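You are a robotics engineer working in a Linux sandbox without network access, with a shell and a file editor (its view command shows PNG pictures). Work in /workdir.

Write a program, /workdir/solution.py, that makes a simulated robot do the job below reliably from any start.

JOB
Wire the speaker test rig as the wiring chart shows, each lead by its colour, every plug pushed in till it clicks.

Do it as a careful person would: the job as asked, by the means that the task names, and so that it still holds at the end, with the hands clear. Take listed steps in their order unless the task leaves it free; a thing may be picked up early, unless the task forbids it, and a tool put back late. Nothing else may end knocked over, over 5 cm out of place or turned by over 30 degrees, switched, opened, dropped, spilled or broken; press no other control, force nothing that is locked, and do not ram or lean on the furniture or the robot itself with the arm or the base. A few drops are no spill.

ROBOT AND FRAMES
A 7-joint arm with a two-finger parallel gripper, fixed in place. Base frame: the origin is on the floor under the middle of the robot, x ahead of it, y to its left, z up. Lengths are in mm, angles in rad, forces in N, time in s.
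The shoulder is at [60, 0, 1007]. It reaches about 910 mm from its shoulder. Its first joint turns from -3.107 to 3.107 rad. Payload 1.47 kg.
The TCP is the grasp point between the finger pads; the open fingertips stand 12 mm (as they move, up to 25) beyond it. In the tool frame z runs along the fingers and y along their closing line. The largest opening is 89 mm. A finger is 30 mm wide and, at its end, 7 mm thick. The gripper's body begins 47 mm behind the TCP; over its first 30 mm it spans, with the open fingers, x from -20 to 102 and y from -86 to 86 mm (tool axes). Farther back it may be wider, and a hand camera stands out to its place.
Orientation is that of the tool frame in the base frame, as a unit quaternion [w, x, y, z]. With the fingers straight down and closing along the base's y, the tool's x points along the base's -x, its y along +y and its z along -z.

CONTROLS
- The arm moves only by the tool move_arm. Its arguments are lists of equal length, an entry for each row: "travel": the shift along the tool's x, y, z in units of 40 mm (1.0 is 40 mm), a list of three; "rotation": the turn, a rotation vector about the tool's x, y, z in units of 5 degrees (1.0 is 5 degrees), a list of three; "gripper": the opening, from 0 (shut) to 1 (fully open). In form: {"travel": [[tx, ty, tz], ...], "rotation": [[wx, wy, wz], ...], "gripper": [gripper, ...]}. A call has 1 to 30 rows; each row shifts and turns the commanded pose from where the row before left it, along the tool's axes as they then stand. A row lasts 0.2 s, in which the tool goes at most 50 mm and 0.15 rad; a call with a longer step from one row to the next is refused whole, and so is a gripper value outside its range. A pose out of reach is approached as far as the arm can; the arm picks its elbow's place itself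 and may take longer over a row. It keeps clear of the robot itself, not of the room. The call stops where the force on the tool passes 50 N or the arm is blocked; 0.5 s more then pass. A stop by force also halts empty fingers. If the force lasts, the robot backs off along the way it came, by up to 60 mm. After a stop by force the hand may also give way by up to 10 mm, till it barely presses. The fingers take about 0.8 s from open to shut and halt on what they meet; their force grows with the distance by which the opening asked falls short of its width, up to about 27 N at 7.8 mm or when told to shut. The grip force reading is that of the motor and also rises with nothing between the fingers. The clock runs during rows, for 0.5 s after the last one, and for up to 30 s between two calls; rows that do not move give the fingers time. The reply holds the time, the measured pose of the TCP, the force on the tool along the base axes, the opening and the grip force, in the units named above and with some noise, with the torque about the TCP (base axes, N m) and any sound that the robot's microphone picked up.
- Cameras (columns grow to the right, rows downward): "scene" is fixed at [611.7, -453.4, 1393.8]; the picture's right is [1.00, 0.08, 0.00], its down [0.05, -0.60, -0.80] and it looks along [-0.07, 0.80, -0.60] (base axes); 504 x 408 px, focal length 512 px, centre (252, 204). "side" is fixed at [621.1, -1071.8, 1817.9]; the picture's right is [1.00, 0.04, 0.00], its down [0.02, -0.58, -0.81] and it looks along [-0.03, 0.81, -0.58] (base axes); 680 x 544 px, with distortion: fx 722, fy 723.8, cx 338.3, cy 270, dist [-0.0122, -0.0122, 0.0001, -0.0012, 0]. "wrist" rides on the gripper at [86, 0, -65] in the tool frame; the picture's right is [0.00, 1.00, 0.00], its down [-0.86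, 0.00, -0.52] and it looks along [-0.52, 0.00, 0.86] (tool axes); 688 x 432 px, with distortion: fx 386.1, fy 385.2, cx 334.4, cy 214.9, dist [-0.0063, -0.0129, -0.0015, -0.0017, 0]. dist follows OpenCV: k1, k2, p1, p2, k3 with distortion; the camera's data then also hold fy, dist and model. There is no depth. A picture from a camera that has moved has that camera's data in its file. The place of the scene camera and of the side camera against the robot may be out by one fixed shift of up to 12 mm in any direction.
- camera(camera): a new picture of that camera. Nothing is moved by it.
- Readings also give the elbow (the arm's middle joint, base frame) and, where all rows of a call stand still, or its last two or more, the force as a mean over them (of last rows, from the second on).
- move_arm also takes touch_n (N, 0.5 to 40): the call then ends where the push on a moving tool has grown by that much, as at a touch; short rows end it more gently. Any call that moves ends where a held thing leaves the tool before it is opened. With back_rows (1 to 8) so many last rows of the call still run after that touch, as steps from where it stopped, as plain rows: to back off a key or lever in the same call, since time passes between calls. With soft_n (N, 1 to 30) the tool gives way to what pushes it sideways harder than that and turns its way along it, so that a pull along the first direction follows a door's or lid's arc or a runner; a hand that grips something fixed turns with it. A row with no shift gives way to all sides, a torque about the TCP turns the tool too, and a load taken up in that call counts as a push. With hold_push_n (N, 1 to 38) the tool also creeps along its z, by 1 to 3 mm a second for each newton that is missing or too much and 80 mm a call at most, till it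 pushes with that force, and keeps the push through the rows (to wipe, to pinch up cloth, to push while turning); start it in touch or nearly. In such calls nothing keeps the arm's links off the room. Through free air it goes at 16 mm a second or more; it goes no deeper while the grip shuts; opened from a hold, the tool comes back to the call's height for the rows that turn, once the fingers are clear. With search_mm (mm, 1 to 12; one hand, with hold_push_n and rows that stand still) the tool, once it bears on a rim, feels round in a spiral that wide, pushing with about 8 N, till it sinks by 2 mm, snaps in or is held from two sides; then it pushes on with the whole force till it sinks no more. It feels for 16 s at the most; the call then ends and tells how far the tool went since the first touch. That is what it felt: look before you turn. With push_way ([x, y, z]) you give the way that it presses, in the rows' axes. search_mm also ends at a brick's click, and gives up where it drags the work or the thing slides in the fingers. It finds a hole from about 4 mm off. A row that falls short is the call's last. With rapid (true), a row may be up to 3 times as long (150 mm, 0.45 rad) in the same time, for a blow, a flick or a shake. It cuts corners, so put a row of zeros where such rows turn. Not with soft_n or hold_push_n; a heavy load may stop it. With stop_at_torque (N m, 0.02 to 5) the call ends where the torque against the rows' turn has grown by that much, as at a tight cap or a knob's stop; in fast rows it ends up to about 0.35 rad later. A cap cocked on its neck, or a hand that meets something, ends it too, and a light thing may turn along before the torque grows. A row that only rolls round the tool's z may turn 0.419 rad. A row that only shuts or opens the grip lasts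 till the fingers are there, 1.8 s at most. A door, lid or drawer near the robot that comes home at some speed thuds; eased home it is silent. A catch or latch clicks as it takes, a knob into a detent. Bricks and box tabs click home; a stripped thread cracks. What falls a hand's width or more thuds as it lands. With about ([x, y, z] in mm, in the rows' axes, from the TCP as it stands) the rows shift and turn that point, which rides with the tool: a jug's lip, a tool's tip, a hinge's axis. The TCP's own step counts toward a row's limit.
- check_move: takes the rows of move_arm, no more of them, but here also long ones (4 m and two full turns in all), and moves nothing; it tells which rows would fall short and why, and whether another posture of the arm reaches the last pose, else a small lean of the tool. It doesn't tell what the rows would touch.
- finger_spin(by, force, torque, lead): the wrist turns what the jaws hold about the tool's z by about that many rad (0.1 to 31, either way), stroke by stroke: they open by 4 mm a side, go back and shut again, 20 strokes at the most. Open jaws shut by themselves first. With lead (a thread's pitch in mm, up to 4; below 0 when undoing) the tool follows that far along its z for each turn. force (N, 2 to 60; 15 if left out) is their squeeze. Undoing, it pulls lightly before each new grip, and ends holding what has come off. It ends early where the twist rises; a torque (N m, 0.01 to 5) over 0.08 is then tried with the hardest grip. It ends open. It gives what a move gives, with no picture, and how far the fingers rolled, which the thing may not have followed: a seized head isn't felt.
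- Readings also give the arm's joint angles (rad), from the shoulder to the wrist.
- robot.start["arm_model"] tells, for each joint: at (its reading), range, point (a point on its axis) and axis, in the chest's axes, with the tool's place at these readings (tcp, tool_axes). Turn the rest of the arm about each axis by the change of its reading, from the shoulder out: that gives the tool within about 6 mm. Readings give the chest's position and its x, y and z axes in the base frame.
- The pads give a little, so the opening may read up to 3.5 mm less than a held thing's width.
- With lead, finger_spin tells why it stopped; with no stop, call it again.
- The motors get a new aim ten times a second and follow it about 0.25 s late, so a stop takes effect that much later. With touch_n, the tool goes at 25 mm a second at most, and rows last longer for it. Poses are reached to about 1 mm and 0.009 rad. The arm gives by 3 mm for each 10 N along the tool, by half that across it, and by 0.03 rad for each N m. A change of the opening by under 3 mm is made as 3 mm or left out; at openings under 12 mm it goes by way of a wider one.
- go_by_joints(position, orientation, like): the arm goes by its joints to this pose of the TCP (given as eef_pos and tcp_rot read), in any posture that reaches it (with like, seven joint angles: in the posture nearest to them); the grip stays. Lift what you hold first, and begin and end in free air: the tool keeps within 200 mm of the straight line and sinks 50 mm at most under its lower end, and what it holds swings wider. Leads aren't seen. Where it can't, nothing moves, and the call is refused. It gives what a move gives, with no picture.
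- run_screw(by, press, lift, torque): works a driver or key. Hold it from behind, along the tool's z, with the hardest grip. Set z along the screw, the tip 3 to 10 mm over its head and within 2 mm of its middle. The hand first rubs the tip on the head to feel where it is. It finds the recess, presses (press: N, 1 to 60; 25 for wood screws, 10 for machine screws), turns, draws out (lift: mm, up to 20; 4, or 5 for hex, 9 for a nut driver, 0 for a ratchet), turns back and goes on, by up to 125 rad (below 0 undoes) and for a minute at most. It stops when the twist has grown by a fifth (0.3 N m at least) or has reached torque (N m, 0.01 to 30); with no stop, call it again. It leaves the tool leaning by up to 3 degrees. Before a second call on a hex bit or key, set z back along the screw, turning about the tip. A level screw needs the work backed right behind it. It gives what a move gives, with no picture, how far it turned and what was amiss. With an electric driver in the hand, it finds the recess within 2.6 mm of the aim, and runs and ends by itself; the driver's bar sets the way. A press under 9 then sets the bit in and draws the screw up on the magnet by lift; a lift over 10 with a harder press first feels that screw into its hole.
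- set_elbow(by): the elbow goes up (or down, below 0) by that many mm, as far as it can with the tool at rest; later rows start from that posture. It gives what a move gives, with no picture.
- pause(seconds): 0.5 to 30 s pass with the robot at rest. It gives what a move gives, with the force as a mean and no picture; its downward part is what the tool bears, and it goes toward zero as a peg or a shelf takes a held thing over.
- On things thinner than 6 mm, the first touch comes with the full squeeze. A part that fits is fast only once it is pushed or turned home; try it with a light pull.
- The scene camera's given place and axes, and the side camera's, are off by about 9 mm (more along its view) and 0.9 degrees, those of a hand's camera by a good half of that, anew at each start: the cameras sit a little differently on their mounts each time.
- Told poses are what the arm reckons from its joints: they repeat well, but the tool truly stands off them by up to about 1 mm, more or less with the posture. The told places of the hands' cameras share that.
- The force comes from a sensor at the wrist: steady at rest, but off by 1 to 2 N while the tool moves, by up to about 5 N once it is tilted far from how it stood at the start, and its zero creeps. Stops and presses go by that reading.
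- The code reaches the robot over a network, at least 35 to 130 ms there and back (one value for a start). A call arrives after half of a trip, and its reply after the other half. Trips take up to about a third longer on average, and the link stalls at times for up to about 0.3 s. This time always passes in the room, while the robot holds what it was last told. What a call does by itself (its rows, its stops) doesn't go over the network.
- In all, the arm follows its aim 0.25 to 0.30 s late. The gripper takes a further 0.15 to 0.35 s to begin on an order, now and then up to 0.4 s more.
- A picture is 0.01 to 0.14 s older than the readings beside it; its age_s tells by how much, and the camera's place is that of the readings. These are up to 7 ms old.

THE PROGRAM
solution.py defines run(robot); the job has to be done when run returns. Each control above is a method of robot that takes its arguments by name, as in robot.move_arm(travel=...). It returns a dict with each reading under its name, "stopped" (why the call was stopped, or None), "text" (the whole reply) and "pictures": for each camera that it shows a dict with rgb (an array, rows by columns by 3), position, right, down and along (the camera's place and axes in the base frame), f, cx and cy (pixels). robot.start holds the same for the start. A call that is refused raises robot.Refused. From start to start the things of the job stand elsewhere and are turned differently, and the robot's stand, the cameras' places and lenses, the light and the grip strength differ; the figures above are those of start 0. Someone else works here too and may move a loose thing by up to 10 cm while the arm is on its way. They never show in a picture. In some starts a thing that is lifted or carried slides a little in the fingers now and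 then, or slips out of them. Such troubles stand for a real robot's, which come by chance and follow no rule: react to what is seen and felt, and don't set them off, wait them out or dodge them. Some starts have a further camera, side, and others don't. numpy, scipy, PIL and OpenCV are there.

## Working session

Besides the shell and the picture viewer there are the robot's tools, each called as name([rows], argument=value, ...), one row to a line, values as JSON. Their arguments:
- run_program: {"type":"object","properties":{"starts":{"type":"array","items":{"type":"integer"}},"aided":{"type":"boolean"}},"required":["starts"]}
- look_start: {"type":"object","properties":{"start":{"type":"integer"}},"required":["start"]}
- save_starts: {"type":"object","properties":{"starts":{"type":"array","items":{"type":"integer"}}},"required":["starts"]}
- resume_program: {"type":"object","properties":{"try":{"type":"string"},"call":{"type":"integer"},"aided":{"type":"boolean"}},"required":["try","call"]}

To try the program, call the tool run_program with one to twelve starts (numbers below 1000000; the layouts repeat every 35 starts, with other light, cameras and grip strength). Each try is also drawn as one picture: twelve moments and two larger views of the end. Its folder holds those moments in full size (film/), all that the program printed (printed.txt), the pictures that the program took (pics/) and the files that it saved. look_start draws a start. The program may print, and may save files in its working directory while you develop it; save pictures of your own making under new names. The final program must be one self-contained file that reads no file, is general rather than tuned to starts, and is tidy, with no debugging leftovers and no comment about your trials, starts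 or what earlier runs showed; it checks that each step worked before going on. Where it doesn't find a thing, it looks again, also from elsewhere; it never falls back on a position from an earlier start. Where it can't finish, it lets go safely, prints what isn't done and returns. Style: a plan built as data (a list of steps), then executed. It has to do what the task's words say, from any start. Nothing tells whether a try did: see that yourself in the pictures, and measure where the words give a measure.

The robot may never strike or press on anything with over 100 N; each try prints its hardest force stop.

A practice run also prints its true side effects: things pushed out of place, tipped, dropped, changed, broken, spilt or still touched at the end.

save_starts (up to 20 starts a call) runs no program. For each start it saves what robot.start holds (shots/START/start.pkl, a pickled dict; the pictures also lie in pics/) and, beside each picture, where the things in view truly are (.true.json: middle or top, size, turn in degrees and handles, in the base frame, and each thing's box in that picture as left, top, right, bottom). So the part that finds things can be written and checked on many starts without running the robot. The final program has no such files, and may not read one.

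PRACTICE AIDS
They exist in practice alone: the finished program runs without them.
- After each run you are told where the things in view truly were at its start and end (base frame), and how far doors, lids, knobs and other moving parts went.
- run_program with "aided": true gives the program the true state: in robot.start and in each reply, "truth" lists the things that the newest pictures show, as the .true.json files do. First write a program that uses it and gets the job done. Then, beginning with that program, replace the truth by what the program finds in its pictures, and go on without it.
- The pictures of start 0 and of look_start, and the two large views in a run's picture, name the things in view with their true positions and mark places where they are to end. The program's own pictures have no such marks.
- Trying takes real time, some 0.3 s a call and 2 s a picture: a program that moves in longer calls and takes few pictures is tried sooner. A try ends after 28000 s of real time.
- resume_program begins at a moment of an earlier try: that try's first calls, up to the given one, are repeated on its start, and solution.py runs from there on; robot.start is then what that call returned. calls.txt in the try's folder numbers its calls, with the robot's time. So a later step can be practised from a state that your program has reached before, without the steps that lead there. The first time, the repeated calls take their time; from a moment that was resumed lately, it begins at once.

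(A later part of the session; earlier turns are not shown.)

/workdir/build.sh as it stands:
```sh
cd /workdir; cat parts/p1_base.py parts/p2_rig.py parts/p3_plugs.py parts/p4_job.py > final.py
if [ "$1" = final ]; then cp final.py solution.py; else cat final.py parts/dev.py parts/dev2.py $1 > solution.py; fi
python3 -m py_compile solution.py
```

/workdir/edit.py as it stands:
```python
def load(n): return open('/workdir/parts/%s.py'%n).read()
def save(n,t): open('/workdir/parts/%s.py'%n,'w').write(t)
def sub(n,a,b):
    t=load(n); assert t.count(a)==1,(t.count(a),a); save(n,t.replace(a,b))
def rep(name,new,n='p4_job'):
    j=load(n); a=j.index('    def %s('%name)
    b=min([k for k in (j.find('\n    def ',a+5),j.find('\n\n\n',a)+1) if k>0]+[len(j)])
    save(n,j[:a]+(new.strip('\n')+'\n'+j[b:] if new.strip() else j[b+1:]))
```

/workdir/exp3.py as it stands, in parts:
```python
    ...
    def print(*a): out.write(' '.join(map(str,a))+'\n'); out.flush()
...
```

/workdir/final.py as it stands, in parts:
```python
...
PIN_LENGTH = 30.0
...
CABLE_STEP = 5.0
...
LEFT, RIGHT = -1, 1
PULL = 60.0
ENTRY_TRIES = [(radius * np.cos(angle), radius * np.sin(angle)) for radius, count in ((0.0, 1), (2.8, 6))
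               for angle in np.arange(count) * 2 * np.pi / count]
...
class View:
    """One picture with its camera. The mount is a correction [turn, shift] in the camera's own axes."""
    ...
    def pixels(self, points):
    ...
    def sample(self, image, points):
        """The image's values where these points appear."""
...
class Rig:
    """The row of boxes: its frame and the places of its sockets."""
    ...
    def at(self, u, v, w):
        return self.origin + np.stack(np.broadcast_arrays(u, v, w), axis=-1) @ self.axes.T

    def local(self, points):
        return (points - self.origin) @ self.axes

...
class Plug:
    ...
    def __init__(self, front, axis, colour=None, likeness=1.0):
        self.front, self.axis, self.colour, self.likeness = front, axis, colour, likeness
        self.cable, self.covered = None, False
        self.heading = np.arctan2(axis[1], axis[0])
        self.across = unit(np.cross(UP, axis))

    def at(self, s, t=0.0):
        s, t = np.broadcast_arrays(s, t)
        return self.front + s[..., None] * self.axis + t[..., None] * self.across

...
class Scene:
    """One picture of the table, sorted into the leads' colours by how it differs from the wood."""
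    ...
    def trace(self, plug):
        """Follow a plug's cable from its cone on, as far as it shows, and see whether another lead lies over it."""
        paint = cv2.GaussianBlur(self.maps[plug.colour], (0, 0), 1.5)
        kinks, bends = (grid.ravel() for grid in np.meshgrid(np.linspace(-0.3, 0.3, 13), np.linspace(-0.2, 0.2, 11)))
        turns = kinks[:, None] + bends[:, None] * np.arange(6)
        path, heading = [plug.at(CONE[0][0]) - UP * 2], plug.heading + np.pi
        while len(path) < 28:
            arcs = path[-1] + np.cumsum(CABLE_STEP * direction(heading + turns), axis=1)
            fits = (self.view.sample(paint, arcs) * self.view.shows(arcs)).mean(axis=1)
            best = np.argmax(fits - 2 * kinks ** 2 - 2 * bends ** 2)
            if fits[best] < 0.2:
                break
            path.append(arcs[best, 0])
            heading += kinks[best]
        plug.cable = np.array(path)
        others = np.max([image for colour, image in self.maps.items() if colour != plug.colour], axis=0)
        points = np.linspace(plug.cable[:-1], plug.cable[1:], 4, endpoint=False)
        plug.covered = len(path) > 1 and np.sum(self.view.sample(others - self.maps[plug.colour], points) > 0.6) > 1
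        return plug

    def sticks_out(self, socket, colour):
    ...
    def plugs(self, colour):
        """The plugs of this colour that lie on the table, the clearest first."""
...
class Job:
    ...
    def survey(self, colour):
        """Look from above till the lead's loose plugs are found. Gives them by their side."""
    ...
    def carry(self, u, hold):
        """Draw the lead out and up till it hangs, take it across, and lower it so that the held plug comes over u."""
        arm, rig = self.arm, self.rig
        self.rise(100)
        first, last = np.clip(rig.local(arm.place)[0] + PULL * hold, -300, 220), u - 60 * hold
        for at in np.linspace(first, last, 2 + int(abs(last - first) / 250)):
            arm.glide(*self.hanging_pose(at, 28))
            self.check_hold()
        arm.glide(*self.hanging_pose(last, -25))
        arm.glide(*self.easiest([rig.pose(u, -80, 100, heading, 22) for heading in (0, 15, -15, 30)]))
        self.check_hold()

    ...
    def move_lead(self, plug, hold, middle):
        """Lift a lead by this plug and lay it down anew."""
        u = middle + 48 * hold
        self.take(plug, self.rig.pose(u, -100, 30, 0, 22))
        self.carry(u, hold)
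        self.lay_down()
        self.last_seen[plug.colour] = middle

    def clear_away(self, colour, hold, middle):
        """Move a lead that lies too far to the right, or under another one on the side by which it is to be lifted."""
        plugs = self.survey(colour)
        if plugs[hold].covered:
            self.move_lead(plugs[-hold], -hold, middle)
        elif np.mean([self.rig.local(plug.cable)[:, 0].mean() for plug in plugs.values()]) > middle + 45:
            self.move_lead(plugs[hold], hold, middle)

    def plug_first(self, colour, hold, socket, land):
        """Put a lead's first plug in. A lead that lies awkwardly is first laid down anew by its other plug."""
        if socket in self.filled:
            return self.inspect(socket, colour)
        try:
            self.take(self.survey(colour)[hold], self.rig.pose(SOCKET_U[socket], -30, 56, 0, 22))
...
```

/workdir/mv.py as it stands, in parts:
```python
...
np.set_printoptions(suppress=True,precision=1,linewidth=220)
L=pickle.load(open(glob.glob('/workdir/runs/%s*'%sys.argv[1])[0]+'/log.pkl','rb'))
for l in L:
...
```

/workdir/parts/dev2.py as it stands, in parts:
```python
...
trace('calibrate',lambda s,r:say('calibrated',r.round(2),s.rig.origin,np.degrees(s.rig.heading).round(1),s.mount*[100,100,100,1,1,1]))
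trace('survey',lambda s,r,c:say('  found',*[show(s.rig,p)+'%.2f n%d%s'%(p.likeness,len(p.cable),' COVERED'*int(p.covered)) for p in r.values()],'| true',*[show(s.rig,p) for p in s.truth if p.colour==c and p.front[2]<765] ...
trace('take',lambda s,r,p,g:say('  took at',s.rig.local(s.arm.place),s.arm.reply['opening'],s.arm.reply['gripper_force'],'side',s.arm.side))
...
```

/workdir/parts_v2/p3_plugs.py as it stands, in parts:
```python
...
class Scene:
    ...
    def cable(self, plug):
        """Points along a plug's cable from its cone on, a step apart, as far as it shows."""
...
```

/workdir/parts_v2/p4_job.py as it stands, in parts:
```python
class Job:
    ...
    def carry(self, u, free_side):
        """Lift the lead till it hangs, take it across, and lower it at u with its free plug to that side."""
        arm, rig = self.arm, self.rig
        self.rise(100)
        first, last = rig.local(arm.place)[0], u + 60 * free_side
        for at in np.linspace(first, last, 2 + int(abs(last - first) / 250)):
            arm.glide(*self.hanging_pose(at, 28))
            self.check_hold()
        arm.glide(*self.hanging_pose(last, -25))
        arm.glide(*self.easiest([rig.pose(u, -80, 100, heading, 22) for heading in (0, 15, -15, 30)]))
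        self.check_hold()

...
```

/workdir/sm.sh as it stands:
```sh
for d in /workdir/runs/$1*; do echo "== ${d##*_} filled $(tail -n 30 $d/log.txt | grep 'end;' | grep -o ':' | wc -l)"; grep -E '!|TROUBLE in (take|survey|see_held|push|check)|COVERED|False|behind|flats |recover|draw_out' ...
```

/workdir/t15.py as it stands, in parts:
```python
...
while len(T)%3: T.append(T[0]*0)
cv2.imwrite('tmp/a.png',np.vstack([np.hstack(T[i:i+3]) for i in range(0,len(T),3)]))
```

```bash
cd /workdir && for s in 13 17 26 27 28 29 31 32; do echo "== $s"; grep -vE '^(calib|end|after|clear_away)|took' runs/024_start$s/log.txt | sed 's/ | true//; s/,7 h/ h/g; s/ p0)/)/g; s/call [0-9]* t [0-9.]*//' | cut -c1-120 | tr '\n' ';' | tr -s ' '; echo; done
cat > t16.py <<'E'
import sys,pickle,glob,cv2,numpy as np,time
from final import *
T=[]
for a in sys.argv[1:]:
    run,calls=a.split(':'); n=-1
    for l in pickle.load(open(glob.glob('runs/%s'%run)[0]+'/log.pkl','rb')):
        if l['tag']!='look': continue
        n+=l['who']=='survey'
        if (l['who'] in calls.split(',') or str(l['call']) in calls.split(',') or (l['who']=='survey' and 's%d'%n in calls.split(','))):
            rig=Rig(*l['rig']); v=View(l['pic'],l['mount']); s=Scene(v,rig)
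            im=np.ascontiguousarray(np.asarray(l['pic']['rgb'])[...,::-1])
            for c in s.maps:
                for p in s.plugs(c):
                    cv2.circle(im,tuple(int(round(x)) for x in v.pixels(p.cable[-1])),5,(255,0,255),1)
                    cv2.circle(im,tuple(int(round(x)) for x in v.pixels(p.at(34))),3,(0,0,0) if p.covered else (0,255,0),-1)
            im=np.ascontiguousarray(im[::-1,::-1][110:]); cv2.putText(im,'%s %d'%(run,l['call']),(5,15),0,0.5,(0,0,0),2); T.append(cv2.resize(im,None,fx=0.75,fy=0.75,interpolation=cv2.INTER_AREA))
while len(T)%3: T.append(T[0]*0)
cv2.imwrite('tmp/a.png',np.vstack([np.hstack(T[i:i+3]) for i in range(0,len(T),3)]))
E
python3 t16.py 024_start27:s0,s1,s2 024_start28:s0,s1,s2 024_start31:s0,s1,s2 024_start26:s0 024_start29:s1 024_start13:s0
```

```text
== 13
 found (42,-67 h-9)1.00 n28 COVERED (81,-67 h-4)1.00 n28;move_lead 1 -295 ; found (-14,-105 h73)0.98 n28 (6,-56 h75)0.92 n28;move_lead -1 -30 ; found (-78,-65 h-2)1.00 n28 (38,-79 h-33)1.00 n28; found (145,-104 h15)0.97 n28 (197,-90 h15)1.00 n28; found (-207,-87 h20)1.00 n28 (-156,-69 h20)1.00 n28;
== 17
 found (44,-119 h17)1.00 n16 (95,-103 h20)1.00 n21 COVERED;move_lead -1 -295 ; found (-67,-76 h-9)1.00 n28 (-14,-84 h-9)1.00 n28; found (-67,-75 h-9)1.00 n28 (-14,-84 h-9)1.00 n28; found (137,-85 h-79)0.96 n28 (152,-132 h-77)0.99 n28; found (-168,-74 h-15)1.00 n28 (-116,-88 h-14)1.00 n28;
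== 26
 ! hop refused [422.2 309.9 896.1] [ 2. 0.1 -1.3 2.4 0.3 0.4 3. ]; found (46,-68 h3)1.00 n28 (101,-66 h3)1.00 n28 COVERED;move_lead -1 -295 ; found (-59,-66 h17)1.00 n28 (-8,-49 h17)0.93 n28 COVERED; found (-59,-66 h17)1.00 n28 (-8,-49 h17)0.91 n28 COVERED; found (147,-79 h-77)1.00 n28 (164,-136 h-79)0.99 n28; found (-175,-102 h-14)1.00 n20 (-123,-115 h-14)1.00 n17;
== 27
 found (33,-112 h-4)1.00 n19 (87,-116 h-3)1.00 n19;move_lead 1 -295 ; found (-80,-59 h-15)1.00 n28 COVERED (-23,-63 h-15)1.00 n28;move_lead 1 -30 ; found (-8,-101 h26)0.86 n28 COVERED (12,-70 h32)0.98 n28; found (-341,-35 h37)0.98 n28 (-323,-33 h73)0.98 n3; found (-42,-109 h18)0.99 n28 (-37,-92 h43)0.93 n28 COVERED;
== 28
 found (56,-55 h-18)0.93 n28 (107,-72 h-19)0.99 n28;move_lead 1 -295 ; found (-82,-59 h-17)1.00 n28 COVERED (-31,-76 h-16)1.00 n28 COVERED;move_lead 1 -30 ; found (-13,-89 h11)0.76 n28 COVERED (13,-67 h21)0.88 n20; found (176,-70 h6)0.79 n28 (229,-62 h5)0.79 n28; found (-62,-100 h23)1.00 n28 (-57,-83 h45)0.86 n28 COVERED;
== 29
 found (73,-96 h2)1.00 n28 (127,-94 h2)1.00 n28;move_lead 1 -295 ; found (-64,-41 h-20)0.99 n28 (-17,-61 h-19)1.00 n28; found (-63,-41 h-20)0.99 n28 (-16,-61 h-19)1.00 n28; found (169,-94 h3)1.00 n28 (222,-92 h3)1.00 n28; found (-172,-92 h41)1.00 n28 COVERED (-132,-39 h34)0.93 n28 COVERED;
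== 31
 found (66,-77 h-19)1.00 n28 COVERED (118,-93 h-20)0.99 n28;move_lead 1 -295 ; found (58,-85 h-71)1.00 n28 (66,-112 h-57)1.00 n28; found (58,-85 h-72)1.00 n28 (67,-112 h-58)0.95 n28; found (172,-94 h-18)1.00 n19 (223,-111 h-19)1.00 n20; found (-170,-96 h25)1.00 n28 (-122,-73 h25)1.00 n28;
== 32
 found (51,-78 h28)1.00 n28 (99,-53 h28)0.99 n28;move_lead 1 -295 ; found (-54,-95 h5)1.00 n28 (-1,-90 h5)1.00 n28; found (-54,-95 h5)1.00 n28 (-1,-90 h5)1.00 n28; found (168,-100 h-5)1.00 n28 (222,-106 h-6)1.00 n28; found (-196,-74 h-15)1.00 n28 COVERED (-144,-89 h-15)1.00 n28;
```

View /workdir/tmp/a.png

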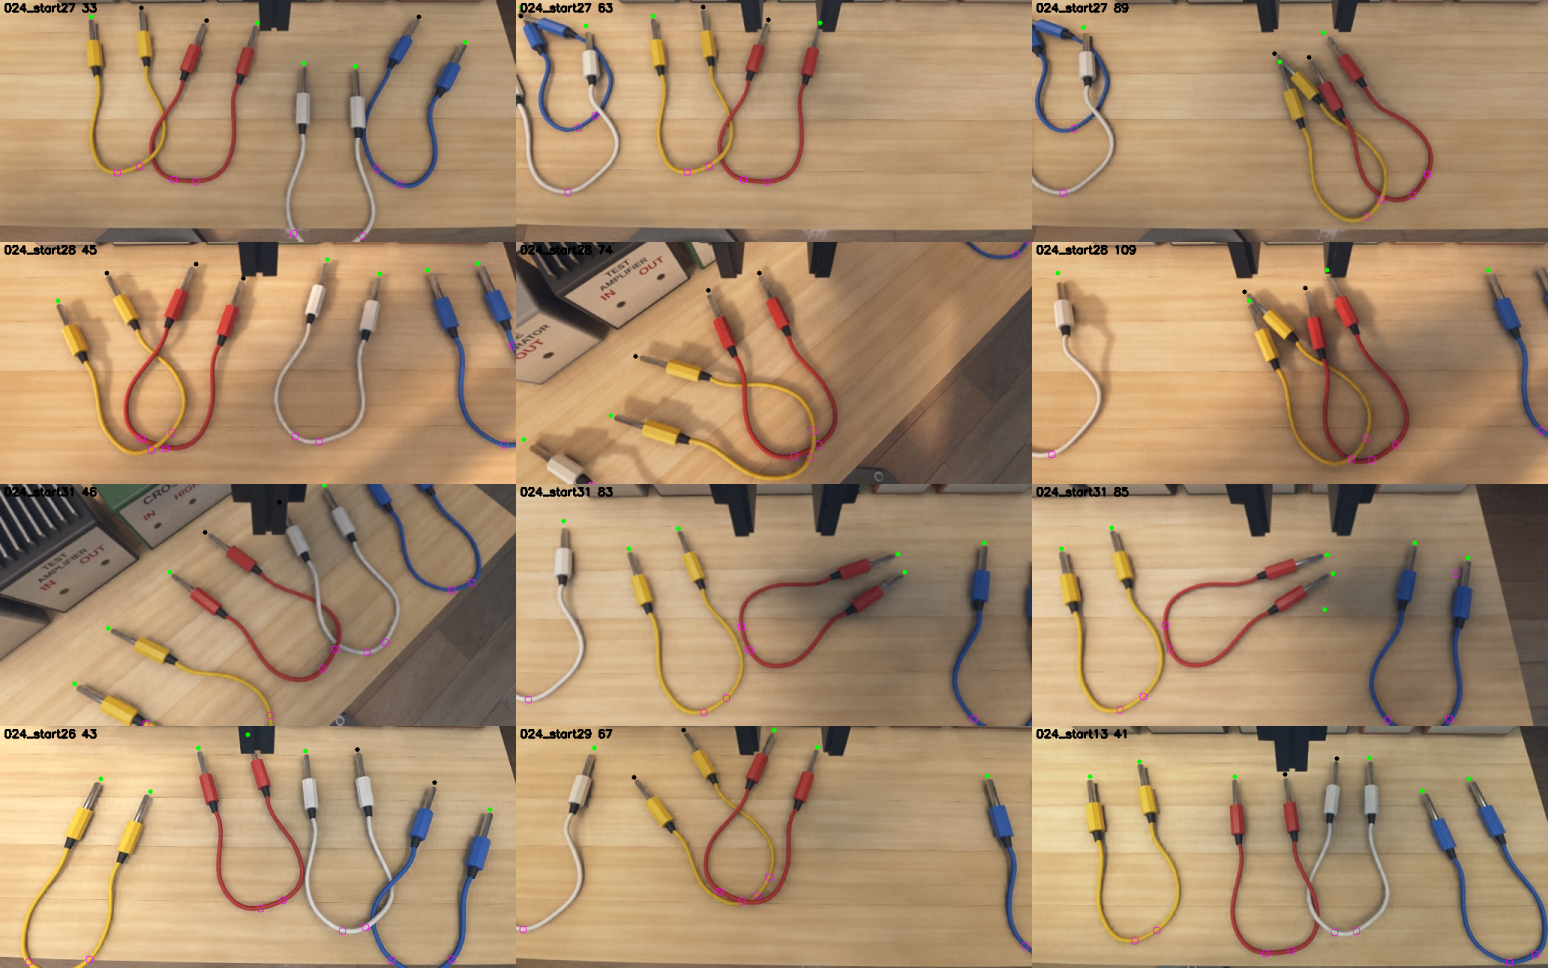

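```bash
cd /workdir && python3 - <<'E'
from edit import *
sub('p1_base','PULL = 60.0\n','')
sub('p4_job','''        first, last = np.clip(rig.local(arm.place)[0] + PULL * hold, -300, 220), u - 60 * hold''','''        first, last = rig.local(arm.place)[0], u - 60 * hold''')
sub('p4_job','''"""Draw the lead out and up till it hangs,''','''"""Lift the lead till it hangs,''')
sub('p3_plugs','self.cable, self.covered = None, False','self.cable, self.free = None, np.inf')
j=load('p3_plugs'); a=j.index('        others = np.max('); b=j.index('        return plug\n',a)
j=j[:a]+'''        others = np.max([image for colour, image in self.maps.items() if colour != plug.colour], axis=0) - self.maps[plug.colour]
        flanks = plug.at(np.arange(-40.0, -10.0, 2.0)[:, None], [-11.0, -9.0, 9.0, 11.0])
        covered = self.view.sample(others, np.linspace(plug.cable, np.r_[plug.cable[1:], plug.cable[-1:]], 5)) > 0.6
        if np.sum(self.view.sample(others, flanks) > 0.7) > 3:
            plug.free = 0.0
        elif covered.sum() > 2:
            plug.free = CABLE_STEP * covered.any(axis=0).argmax()
'''+j[b:]
j=j.replace('''as far as it shows, and see whether another lead lies over it."""''','''as far as it shows, and see for how far it is free of other leads."""''')
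save('p3_plugs',j)
rep('clear_away','''
    def clear_away(self, colour, hold, middle):
        """Move a lead that lies too far to the right, or under another one on the side by which it is to be lifted."""
        side = 0
        for _ in range(3):
            plugs = self.survey(colour)
            tips = self.rig.local([plug.at(PIN_LENGTH) for plug in plugs.values()])[:, 0]
            cable = self.rig.local(np.concatenate([plug.cable for plug in plugs.values()]))[:, 0]
            if tips.mean() < middle + 45 and max(*tips, *cable) < middle + 105 and plugs[hold].free == np.inf:
                break
            side = -side or (hold if plugs[hold].free > 80 else -hold)
            self.move_lead(plugs[side], side, middle)
''')
d=load('dev2'); d=d.replace("' COVERED'*int(p.covered)","' FREE%.0f'%p.free if p.free<1e3 else ''"); save('dev2',d)
E
sed -i 's/COVERED/FREE/' sm.sh; sed -i 's/if p.covered else/if p.free<1e3 else/' t16.py; sh build.sh
cat > t17.py <<'E'
import sys,pickle,glob,numpy as np
from final import *
for f in sorted(glob.glob('runs/%s*/log.pkl'%sys.argv[1])):
    S=[l for l in pickle.load(open(f,'rb')) if l['tag']=='look' and l['who']=='survey']
    out=[]
    for l in S[:int(sys.argv[2])]:
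        rig=Rig(*l['rig']); s=Scene(View(l['pic'],l['mount']),rig)
        out.append(' '.join('%s%.0f:%.0f'%(c[0],rig.local(p.front)[0],p.free) for c in s.maps for p in s.plugs(c) if p.free<1e3))
    print(f.split('/')[1],' | '.join(out))
E
python3 t17.py 024 2; python3 t17.py 022 1; python3 t17.py 018 1
```

```text
024_start13 r-4:70 w42:60 | 
024_start17 w95:55 | 
024_start21 b173:0 w102:50 | 
024_start22 b166:0 w100:45 | 
024_start26 b159:75 w101:60 | r-8:30
024_start27 r-79:75 b191:0 b146:60 y-138:55 w87:0 | r-80:75 b-340:0 b-325:105 y-138:55
024_start28 r-80:120 r-30:115 y-142:25 | r-82:125 r-31:115 b172:0 b230:0 y-143:25
024_start29 y-171:100 y-131:30 | y-172:100 y-131:30
024_start31 r1:60 b223:0 | r66:0
024_start32 b167:0 | y-195:50
024_start4 r-66:65 | r-66:65
024_start7 r-1:130 r-50:70 | r-1:130 r-50:70
022_start1063 w41:60
022_start1065 b146:0
022_start1067 b147:0
022_start1068 b200:0
022_start1069 b217:0
022_start1073 
022_start1074 
022_start1075 
022_start1076 b208:0 w101:60
022_start1077 r-80:75 b146:60 y-139:55 w86:0
022_start1078 b228:0 y-142:25
022_start1079 y-171:100 y-131:30
018_start1 
018_start11 
018_start12 
018_start13 w42:60
018_start2 b150:0
018_start3 
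018_start6 y-99:45
018_start7 r-50:70
```

```bash
cd /workdir && cat build.sh && wc -l parts/*.py && cat parts/p1_base.py
```

```text
cd /workdir; cat parts/p1_base.py parts/p2_rig.py parts/p3_plugs.py parts/p4_job.py > final.py
if [ "$1" = final ]; then cp final.py solution.py; else cat final.py parts/dev.py parts/dev2.py $1 > solution.py; fi
python3 -m py_compile solution.py
   52 parts/dev.py
   26 parts/dev2.py
  222 parts/p1_base.py
  162 parts/p2_rig.py
  214 parts/p3_plugs.py
  470 parts/p4_job.py
 1146 total
"""Wire the speaker test rig as its chart shows.

The hand camera is calibrated on the rig's sockets. Each plug is then found, taken by its flats, measured
in the hand and pushed into its socket till it clicks. A lead is lifted by its first plug till it hangs,
and is lowered so that its second plug comes to lie free in front of the boxes.

Rig frame: u runs along the row of boxes to the right, v into their fronts, w up from the table.
Plug frame: s runs along the plug from the front of its body towards the tip. Lengths are in mm.
"""
import cv2
import numpy as np
from scipy import ndimage
from scipy.optimize import least_squares
from scipy.spatial.transform import Rotation

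UP = np.array([0.0, 0.0, 1.0])
FULL_OPENING = 89.0
ELBOW_SWIVEL = np.radians(38)
MAST = np.array([-91.0, 167.0])
BEFORE_MAST = 2.0

SOCKETS = ["tone generator OUT", "amplifier IN", "amplifier OUT", "crossover IN", "crossover HIGH",
           "crossover LOW", "treble speaker IN", "bass speaker IN"]
SOCKET_U = np.array([-211.4, -140.4, -98.4, -41.0, 0.0, 41.0, 104.5, 196.4])
SOCKET_HEIGHT = 33.0
SOCKET_RADIUS = 3.9
BOXES = [(-248.0, 68.0, 97.0), (68.0, 140.0, 138.0), (140.0, 254.0, 192.0)]
TABLE_RIGHT, TABLE_FRONT = 262.0, -238.0

PLUG_RADIUS = 7.0
PIN_LENGTH = 30.0
PIN = [(0.0, 3.1), (29.0, 3.1), (PIN_LENGTH, 2.2)]
BODY = [(-30.0, 6.3), (-29.3, PLUG_RADIUS), (-0.7, PLUG_RADIUS), (0.0, 6.3)]
CONE = [(-40.0, 2.9), (-30.0, 4.2)]
CONE_MIDDLE = -35.0
CABLE_STEP = 5.0

TILT = np.radians(22)
GRASP_BEHIND = 26.5
FINGER_AHEAD = 23.2
FINGER_BELOW = 28.4
FINGER_CORNER_BELOW = 17.2
FINGER_ARC = 0.05
HAND = np.array([(x, y * half_width, z) for xs, half_width, z in
                 (((-15, 15), 20, 24), ((-20, 20), 55, -25), ((-20, 102), 80, -47), ((-45, 115), 80, -80), ((-55, 55), 55, -150))
                 for x in np.linspace(*xs, 4) for y in np.linspace(-1, 1, 7)])
GRASP_OPENING = 24.0
FORK_OPENING = 9.0
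COMB = 28.0
HANG = 311.0
CLEAR = 0.75
LEFT, RIGHT = -1, 1
ENTRY_TRIES = [(radius * np.cos(angle), radius * np.sin(angle)) for radius, count in ((0.0, 1), (2.8, 6))
               for angle in np.arange(count) * 2 * np.pi / count]


class Trouble(Exception):
    """A step did not work."""


class Awkward(Trouble):
    """A plug can't be gripped as it lies."""

    def __init__(self, message, plug=None):
        super().__init__(message)
        self.plug = plug


def unit(vector):
    return vector / np.linalg.norm(vector, axis=-1, keepdims=True)


def turn(rotation_vector):
    return Rotation.from_rotvec(rotation_vector).as_matrix()


def turn_between(a, b):
    """The rotation vector, in a's axes, that takes orientation a to b."""
    return Rotation.from_matrix(a.T @ b).as_rotvec()


def direction(heading):
    return np.stack([np.cos(heading), np.sin(heading), np.zeros_like(heading)], axis=-1)


def wrap(angle):
    return (angle + np.pi) % (2 * np.pi) - np.pi


def hand_axes(heading, tilt, roll=0.0):
    """The tool pointing down, its fingers tilted ahead along the heading, the camera behind them."""
    ahead = direction(heading)
    z = ahead * np.sin(tilt) - UP * np.cos(tilt)
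    y = np.cross(UP, ahead)
    return turn(ahead * roll) @ np.column_stack([np.cross(y, z), y, z])


class Joints:
    """The arm's model: where joint angles put the tool, and which angles give a pose."""

    def __init__(self, start):
        model = start["arm_model"]
        self.chest = np.array(start["chest position"], float)
        self.frame = np.array(start["chest axes"], float).T
        self.at, self.limits = np.array(model["at"]), np.array(model["range"])
        self.points, self.spindles = np.array(model["point"]), unit(np.array(model["axis"]))
        self.tcp, self.tool_axes = np.array(model["tcp"]), np.array(model["tool_axes"]).T

    def forward(self, angles):
        """The tool's place and axes, and a point on each joint's axis."""
        axes, shift, pivots = self.frame, self.chest, []
        for point, spin in zip(self.points, turn(self.spindles * (angles - self.at)[:, None])):
            pivots.append(axes @ point + shift)
            axes, shift = axes @ spin, axes @ (point - spin @ point) + shift
        return axes @ self.tcp + shift, axes @ self.tool_axes, pivots

    def strain(self, angles, pivots, side):
        """What speaks against a posture: joints near their ends, a straight wrist, the elbow near the mast."""
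        line = unit(pivots[4] - pivots[1])
        left, upper_arm = unit(np.cross(UP, line)), pivots[3] - pivots[1]
        swivel = np.arctan2(upper_arm @ left, upper_arm @ np.cross(line, left))
        room = np.minimum(angles - self.limits[:, 0], self.limits[:, 1] - angles)
        to_mast = min(np.linalg.norm((pivots[1] + share * upper_arm)[:2] - MAST) for share in (0.7, 0.85, 1.0))
        return np.r_[0.3 * (swivel - ELBOW_SWIVEL * side), 3 * np.maximum(0, 0.4 - room),
                     max(0, 0.5 - angles[5]), max(0, 135 - to_mast) / 20, 2 * max(0, 0.35 - angles[1])]

    def solve(self, place, axes, side):
        """The easiest posture for this pose with the elbow out to the left (1) or right (-1), and its strain."""
        def misses(angles):
            tcp, tool_axes, pivots = self.forward(angles)
            return np.r_[(tcp - place) / 5, 40 * turn_between(tool_axes, axes), self.strain(angles, pivots, side)]

        bearing = np.arctan2(*(place - self.points[0] - self.chest)[1::-1])
        seed = np.array([bearing + 0.7 * side, 0.75, -side, 2.0, 1.2 * side, 0.7, 2.2 * side])
        low, high = self.limits[:, 0] + 0.03, np.r_[BEFORE_MAST, self.limits[1:, 1] - 0.03]
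        fit = least_squares(misses, np.clip(seed, low + 0.1, high - 0.1), bounds=(low, high), max_nfev=60, ftol=1e-4)
        reached = np.abs(fit.fun[:6]).max() < 0.5 and fit.x[6] * side > -0.5
        return fit.x, np.linalg.norm(fit.fun) if reached else np.inf

    def route(self, first, last):
        """Sets of angles that lead from the first to the last, with the tool on a straight line."""
        ends = self.forward(first)[0], self.forward(last)[0]
        hops = max(1, int(np.ceil(np.abs(last - first).max() / 0.7)))
        route = []
        for share in np.arange(1, hops + 1) / hops:
            even, place = first + share * (last - first), ends[0] + share * (ends[1] - ends[0])
            route.append(least_squares(lambda angles: np.r_[(self.forward(angles)[0] - place) / 20, angles - even],
                                       even, max_nfev=10).x)
        return route


class Arm:
    """Moves the tool to poses given in the base frame, and keeps the latest readings."""

    def __init__(self, robot):
        self.robot = robot
        self.joints = Joints(robot.start)
        self.side, self.clicks = 1, 0
        self.note(robot.start)
        self.grip = min(1.0, robot.start["opening"] / FULL_OPENING)

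    def note(self, reply):
        w, x, y, z = reply["tcp_rot"]
        self.reply = reply
        self.clicks += "snap" in reply.get("heard", "")
        self.place = np.array(reply["eef_pos"], float)
        self.axes = Rotation.from_quat([x, y, z, w]).as_matrix()
        self.angles = np.array(reply["joint angles"], float)
        return reply

    def move(self, place=None, axes=None, opening=None, step=30.0, rest=0, smooth=False, **options):
        """A straight move in rows of about step mm, then so many rows at rest."""
        shift = np.zeros(3) if place is None else place - self.place
        spin = np.zeros(3) if axes is None else turn_between(self.axes, axes)
        if opening is not None:
            self.grip = opening / FULL_OPENING
        count = int(np.clip(np.ceil(max(np.linalg.norm(shift) / step, np.linalg.norm(spin) / 0.09)), 1, 30 - rest))
        done = (1 - np.cos(np.linspace(0, np.pi, count + 1))) / 2 if smooth else np.linspace(0, 1, count + 1)
        shares = np.r_[np.diff(done), np.zeros(rest)]
        travel = [((self.axes @ turn(spin * so_far)).T @ shift * share / 40.0).tolist()
                  for so_far, share in zip(np.r_[done, np.ones(rest)], shares)]
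        rotation = (shares[:, None] * spin / np.radians(5.0)).tolist()
        return self.note(self.robot.move_arm(travel=travel, rotation=rotation, gripper=[self.grip] * len(shares), **options))

    def reach(self, place, axes, **options):
        """Move and come to rest, then make up for what the arm has missed, as it does after a hard push."""
        for _ in range(3):
            self.move(place, axes, rest=2, **options)
            if np.linalg.norm(place - self.place) < 0.7:
                break

    def shift(self, by, **options):
        return self.move(self.place + by, **options)

    def force(self):
        return np.array(self.reply.get("mean force", self.reply["wrist_force"]), float)

    def hop(self, place, axes, angles):
        x, y, z, w = Rotation.from_matrix(axes).as_quat().tolist()
        try:
            self.note(self.robot.go_by_joints(position=place.tolist(), orientation=[w, x, y, z], like=angles.tolist()))
        except self.robot.Refused:
            return False
        return True

    def go(self, place, axes):
        """Go through free air by the joints, in short hops along the straight line, to an easy posture."""
        goal, _ = self.joints.solve(place, axes, self.side)
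        for angles in self.joints.route(self.angles, goal)[:-1]:
            self.hop(*self.joints.forward(angles)[:2], angles)
        if not self.hop(place, axes, goal):
            self.move(place, axes)
        return self.is_at(place, axes)

    def glide(self, place, axes):
        """Go so softly that a hanging lead does not swing. Where the arm is cramped it goes by its joints."""
        if max(self.joints.solve(*pose, self.side)[1] for pose in ((self.place, self.axes), (place, axes))) < 0.4:
            self.move(place, axes, step=min(12.0, np.linalg.norm(place - self.place) / 14 + 0.1), smooth=True)
        return self.go(place, axes)

    def is_at(self, place, axes):
        return np.linalg.norm(self.place - place) < 5 and np.linalg.norm(turn_between(self.axes, axes)) < 0.05
```

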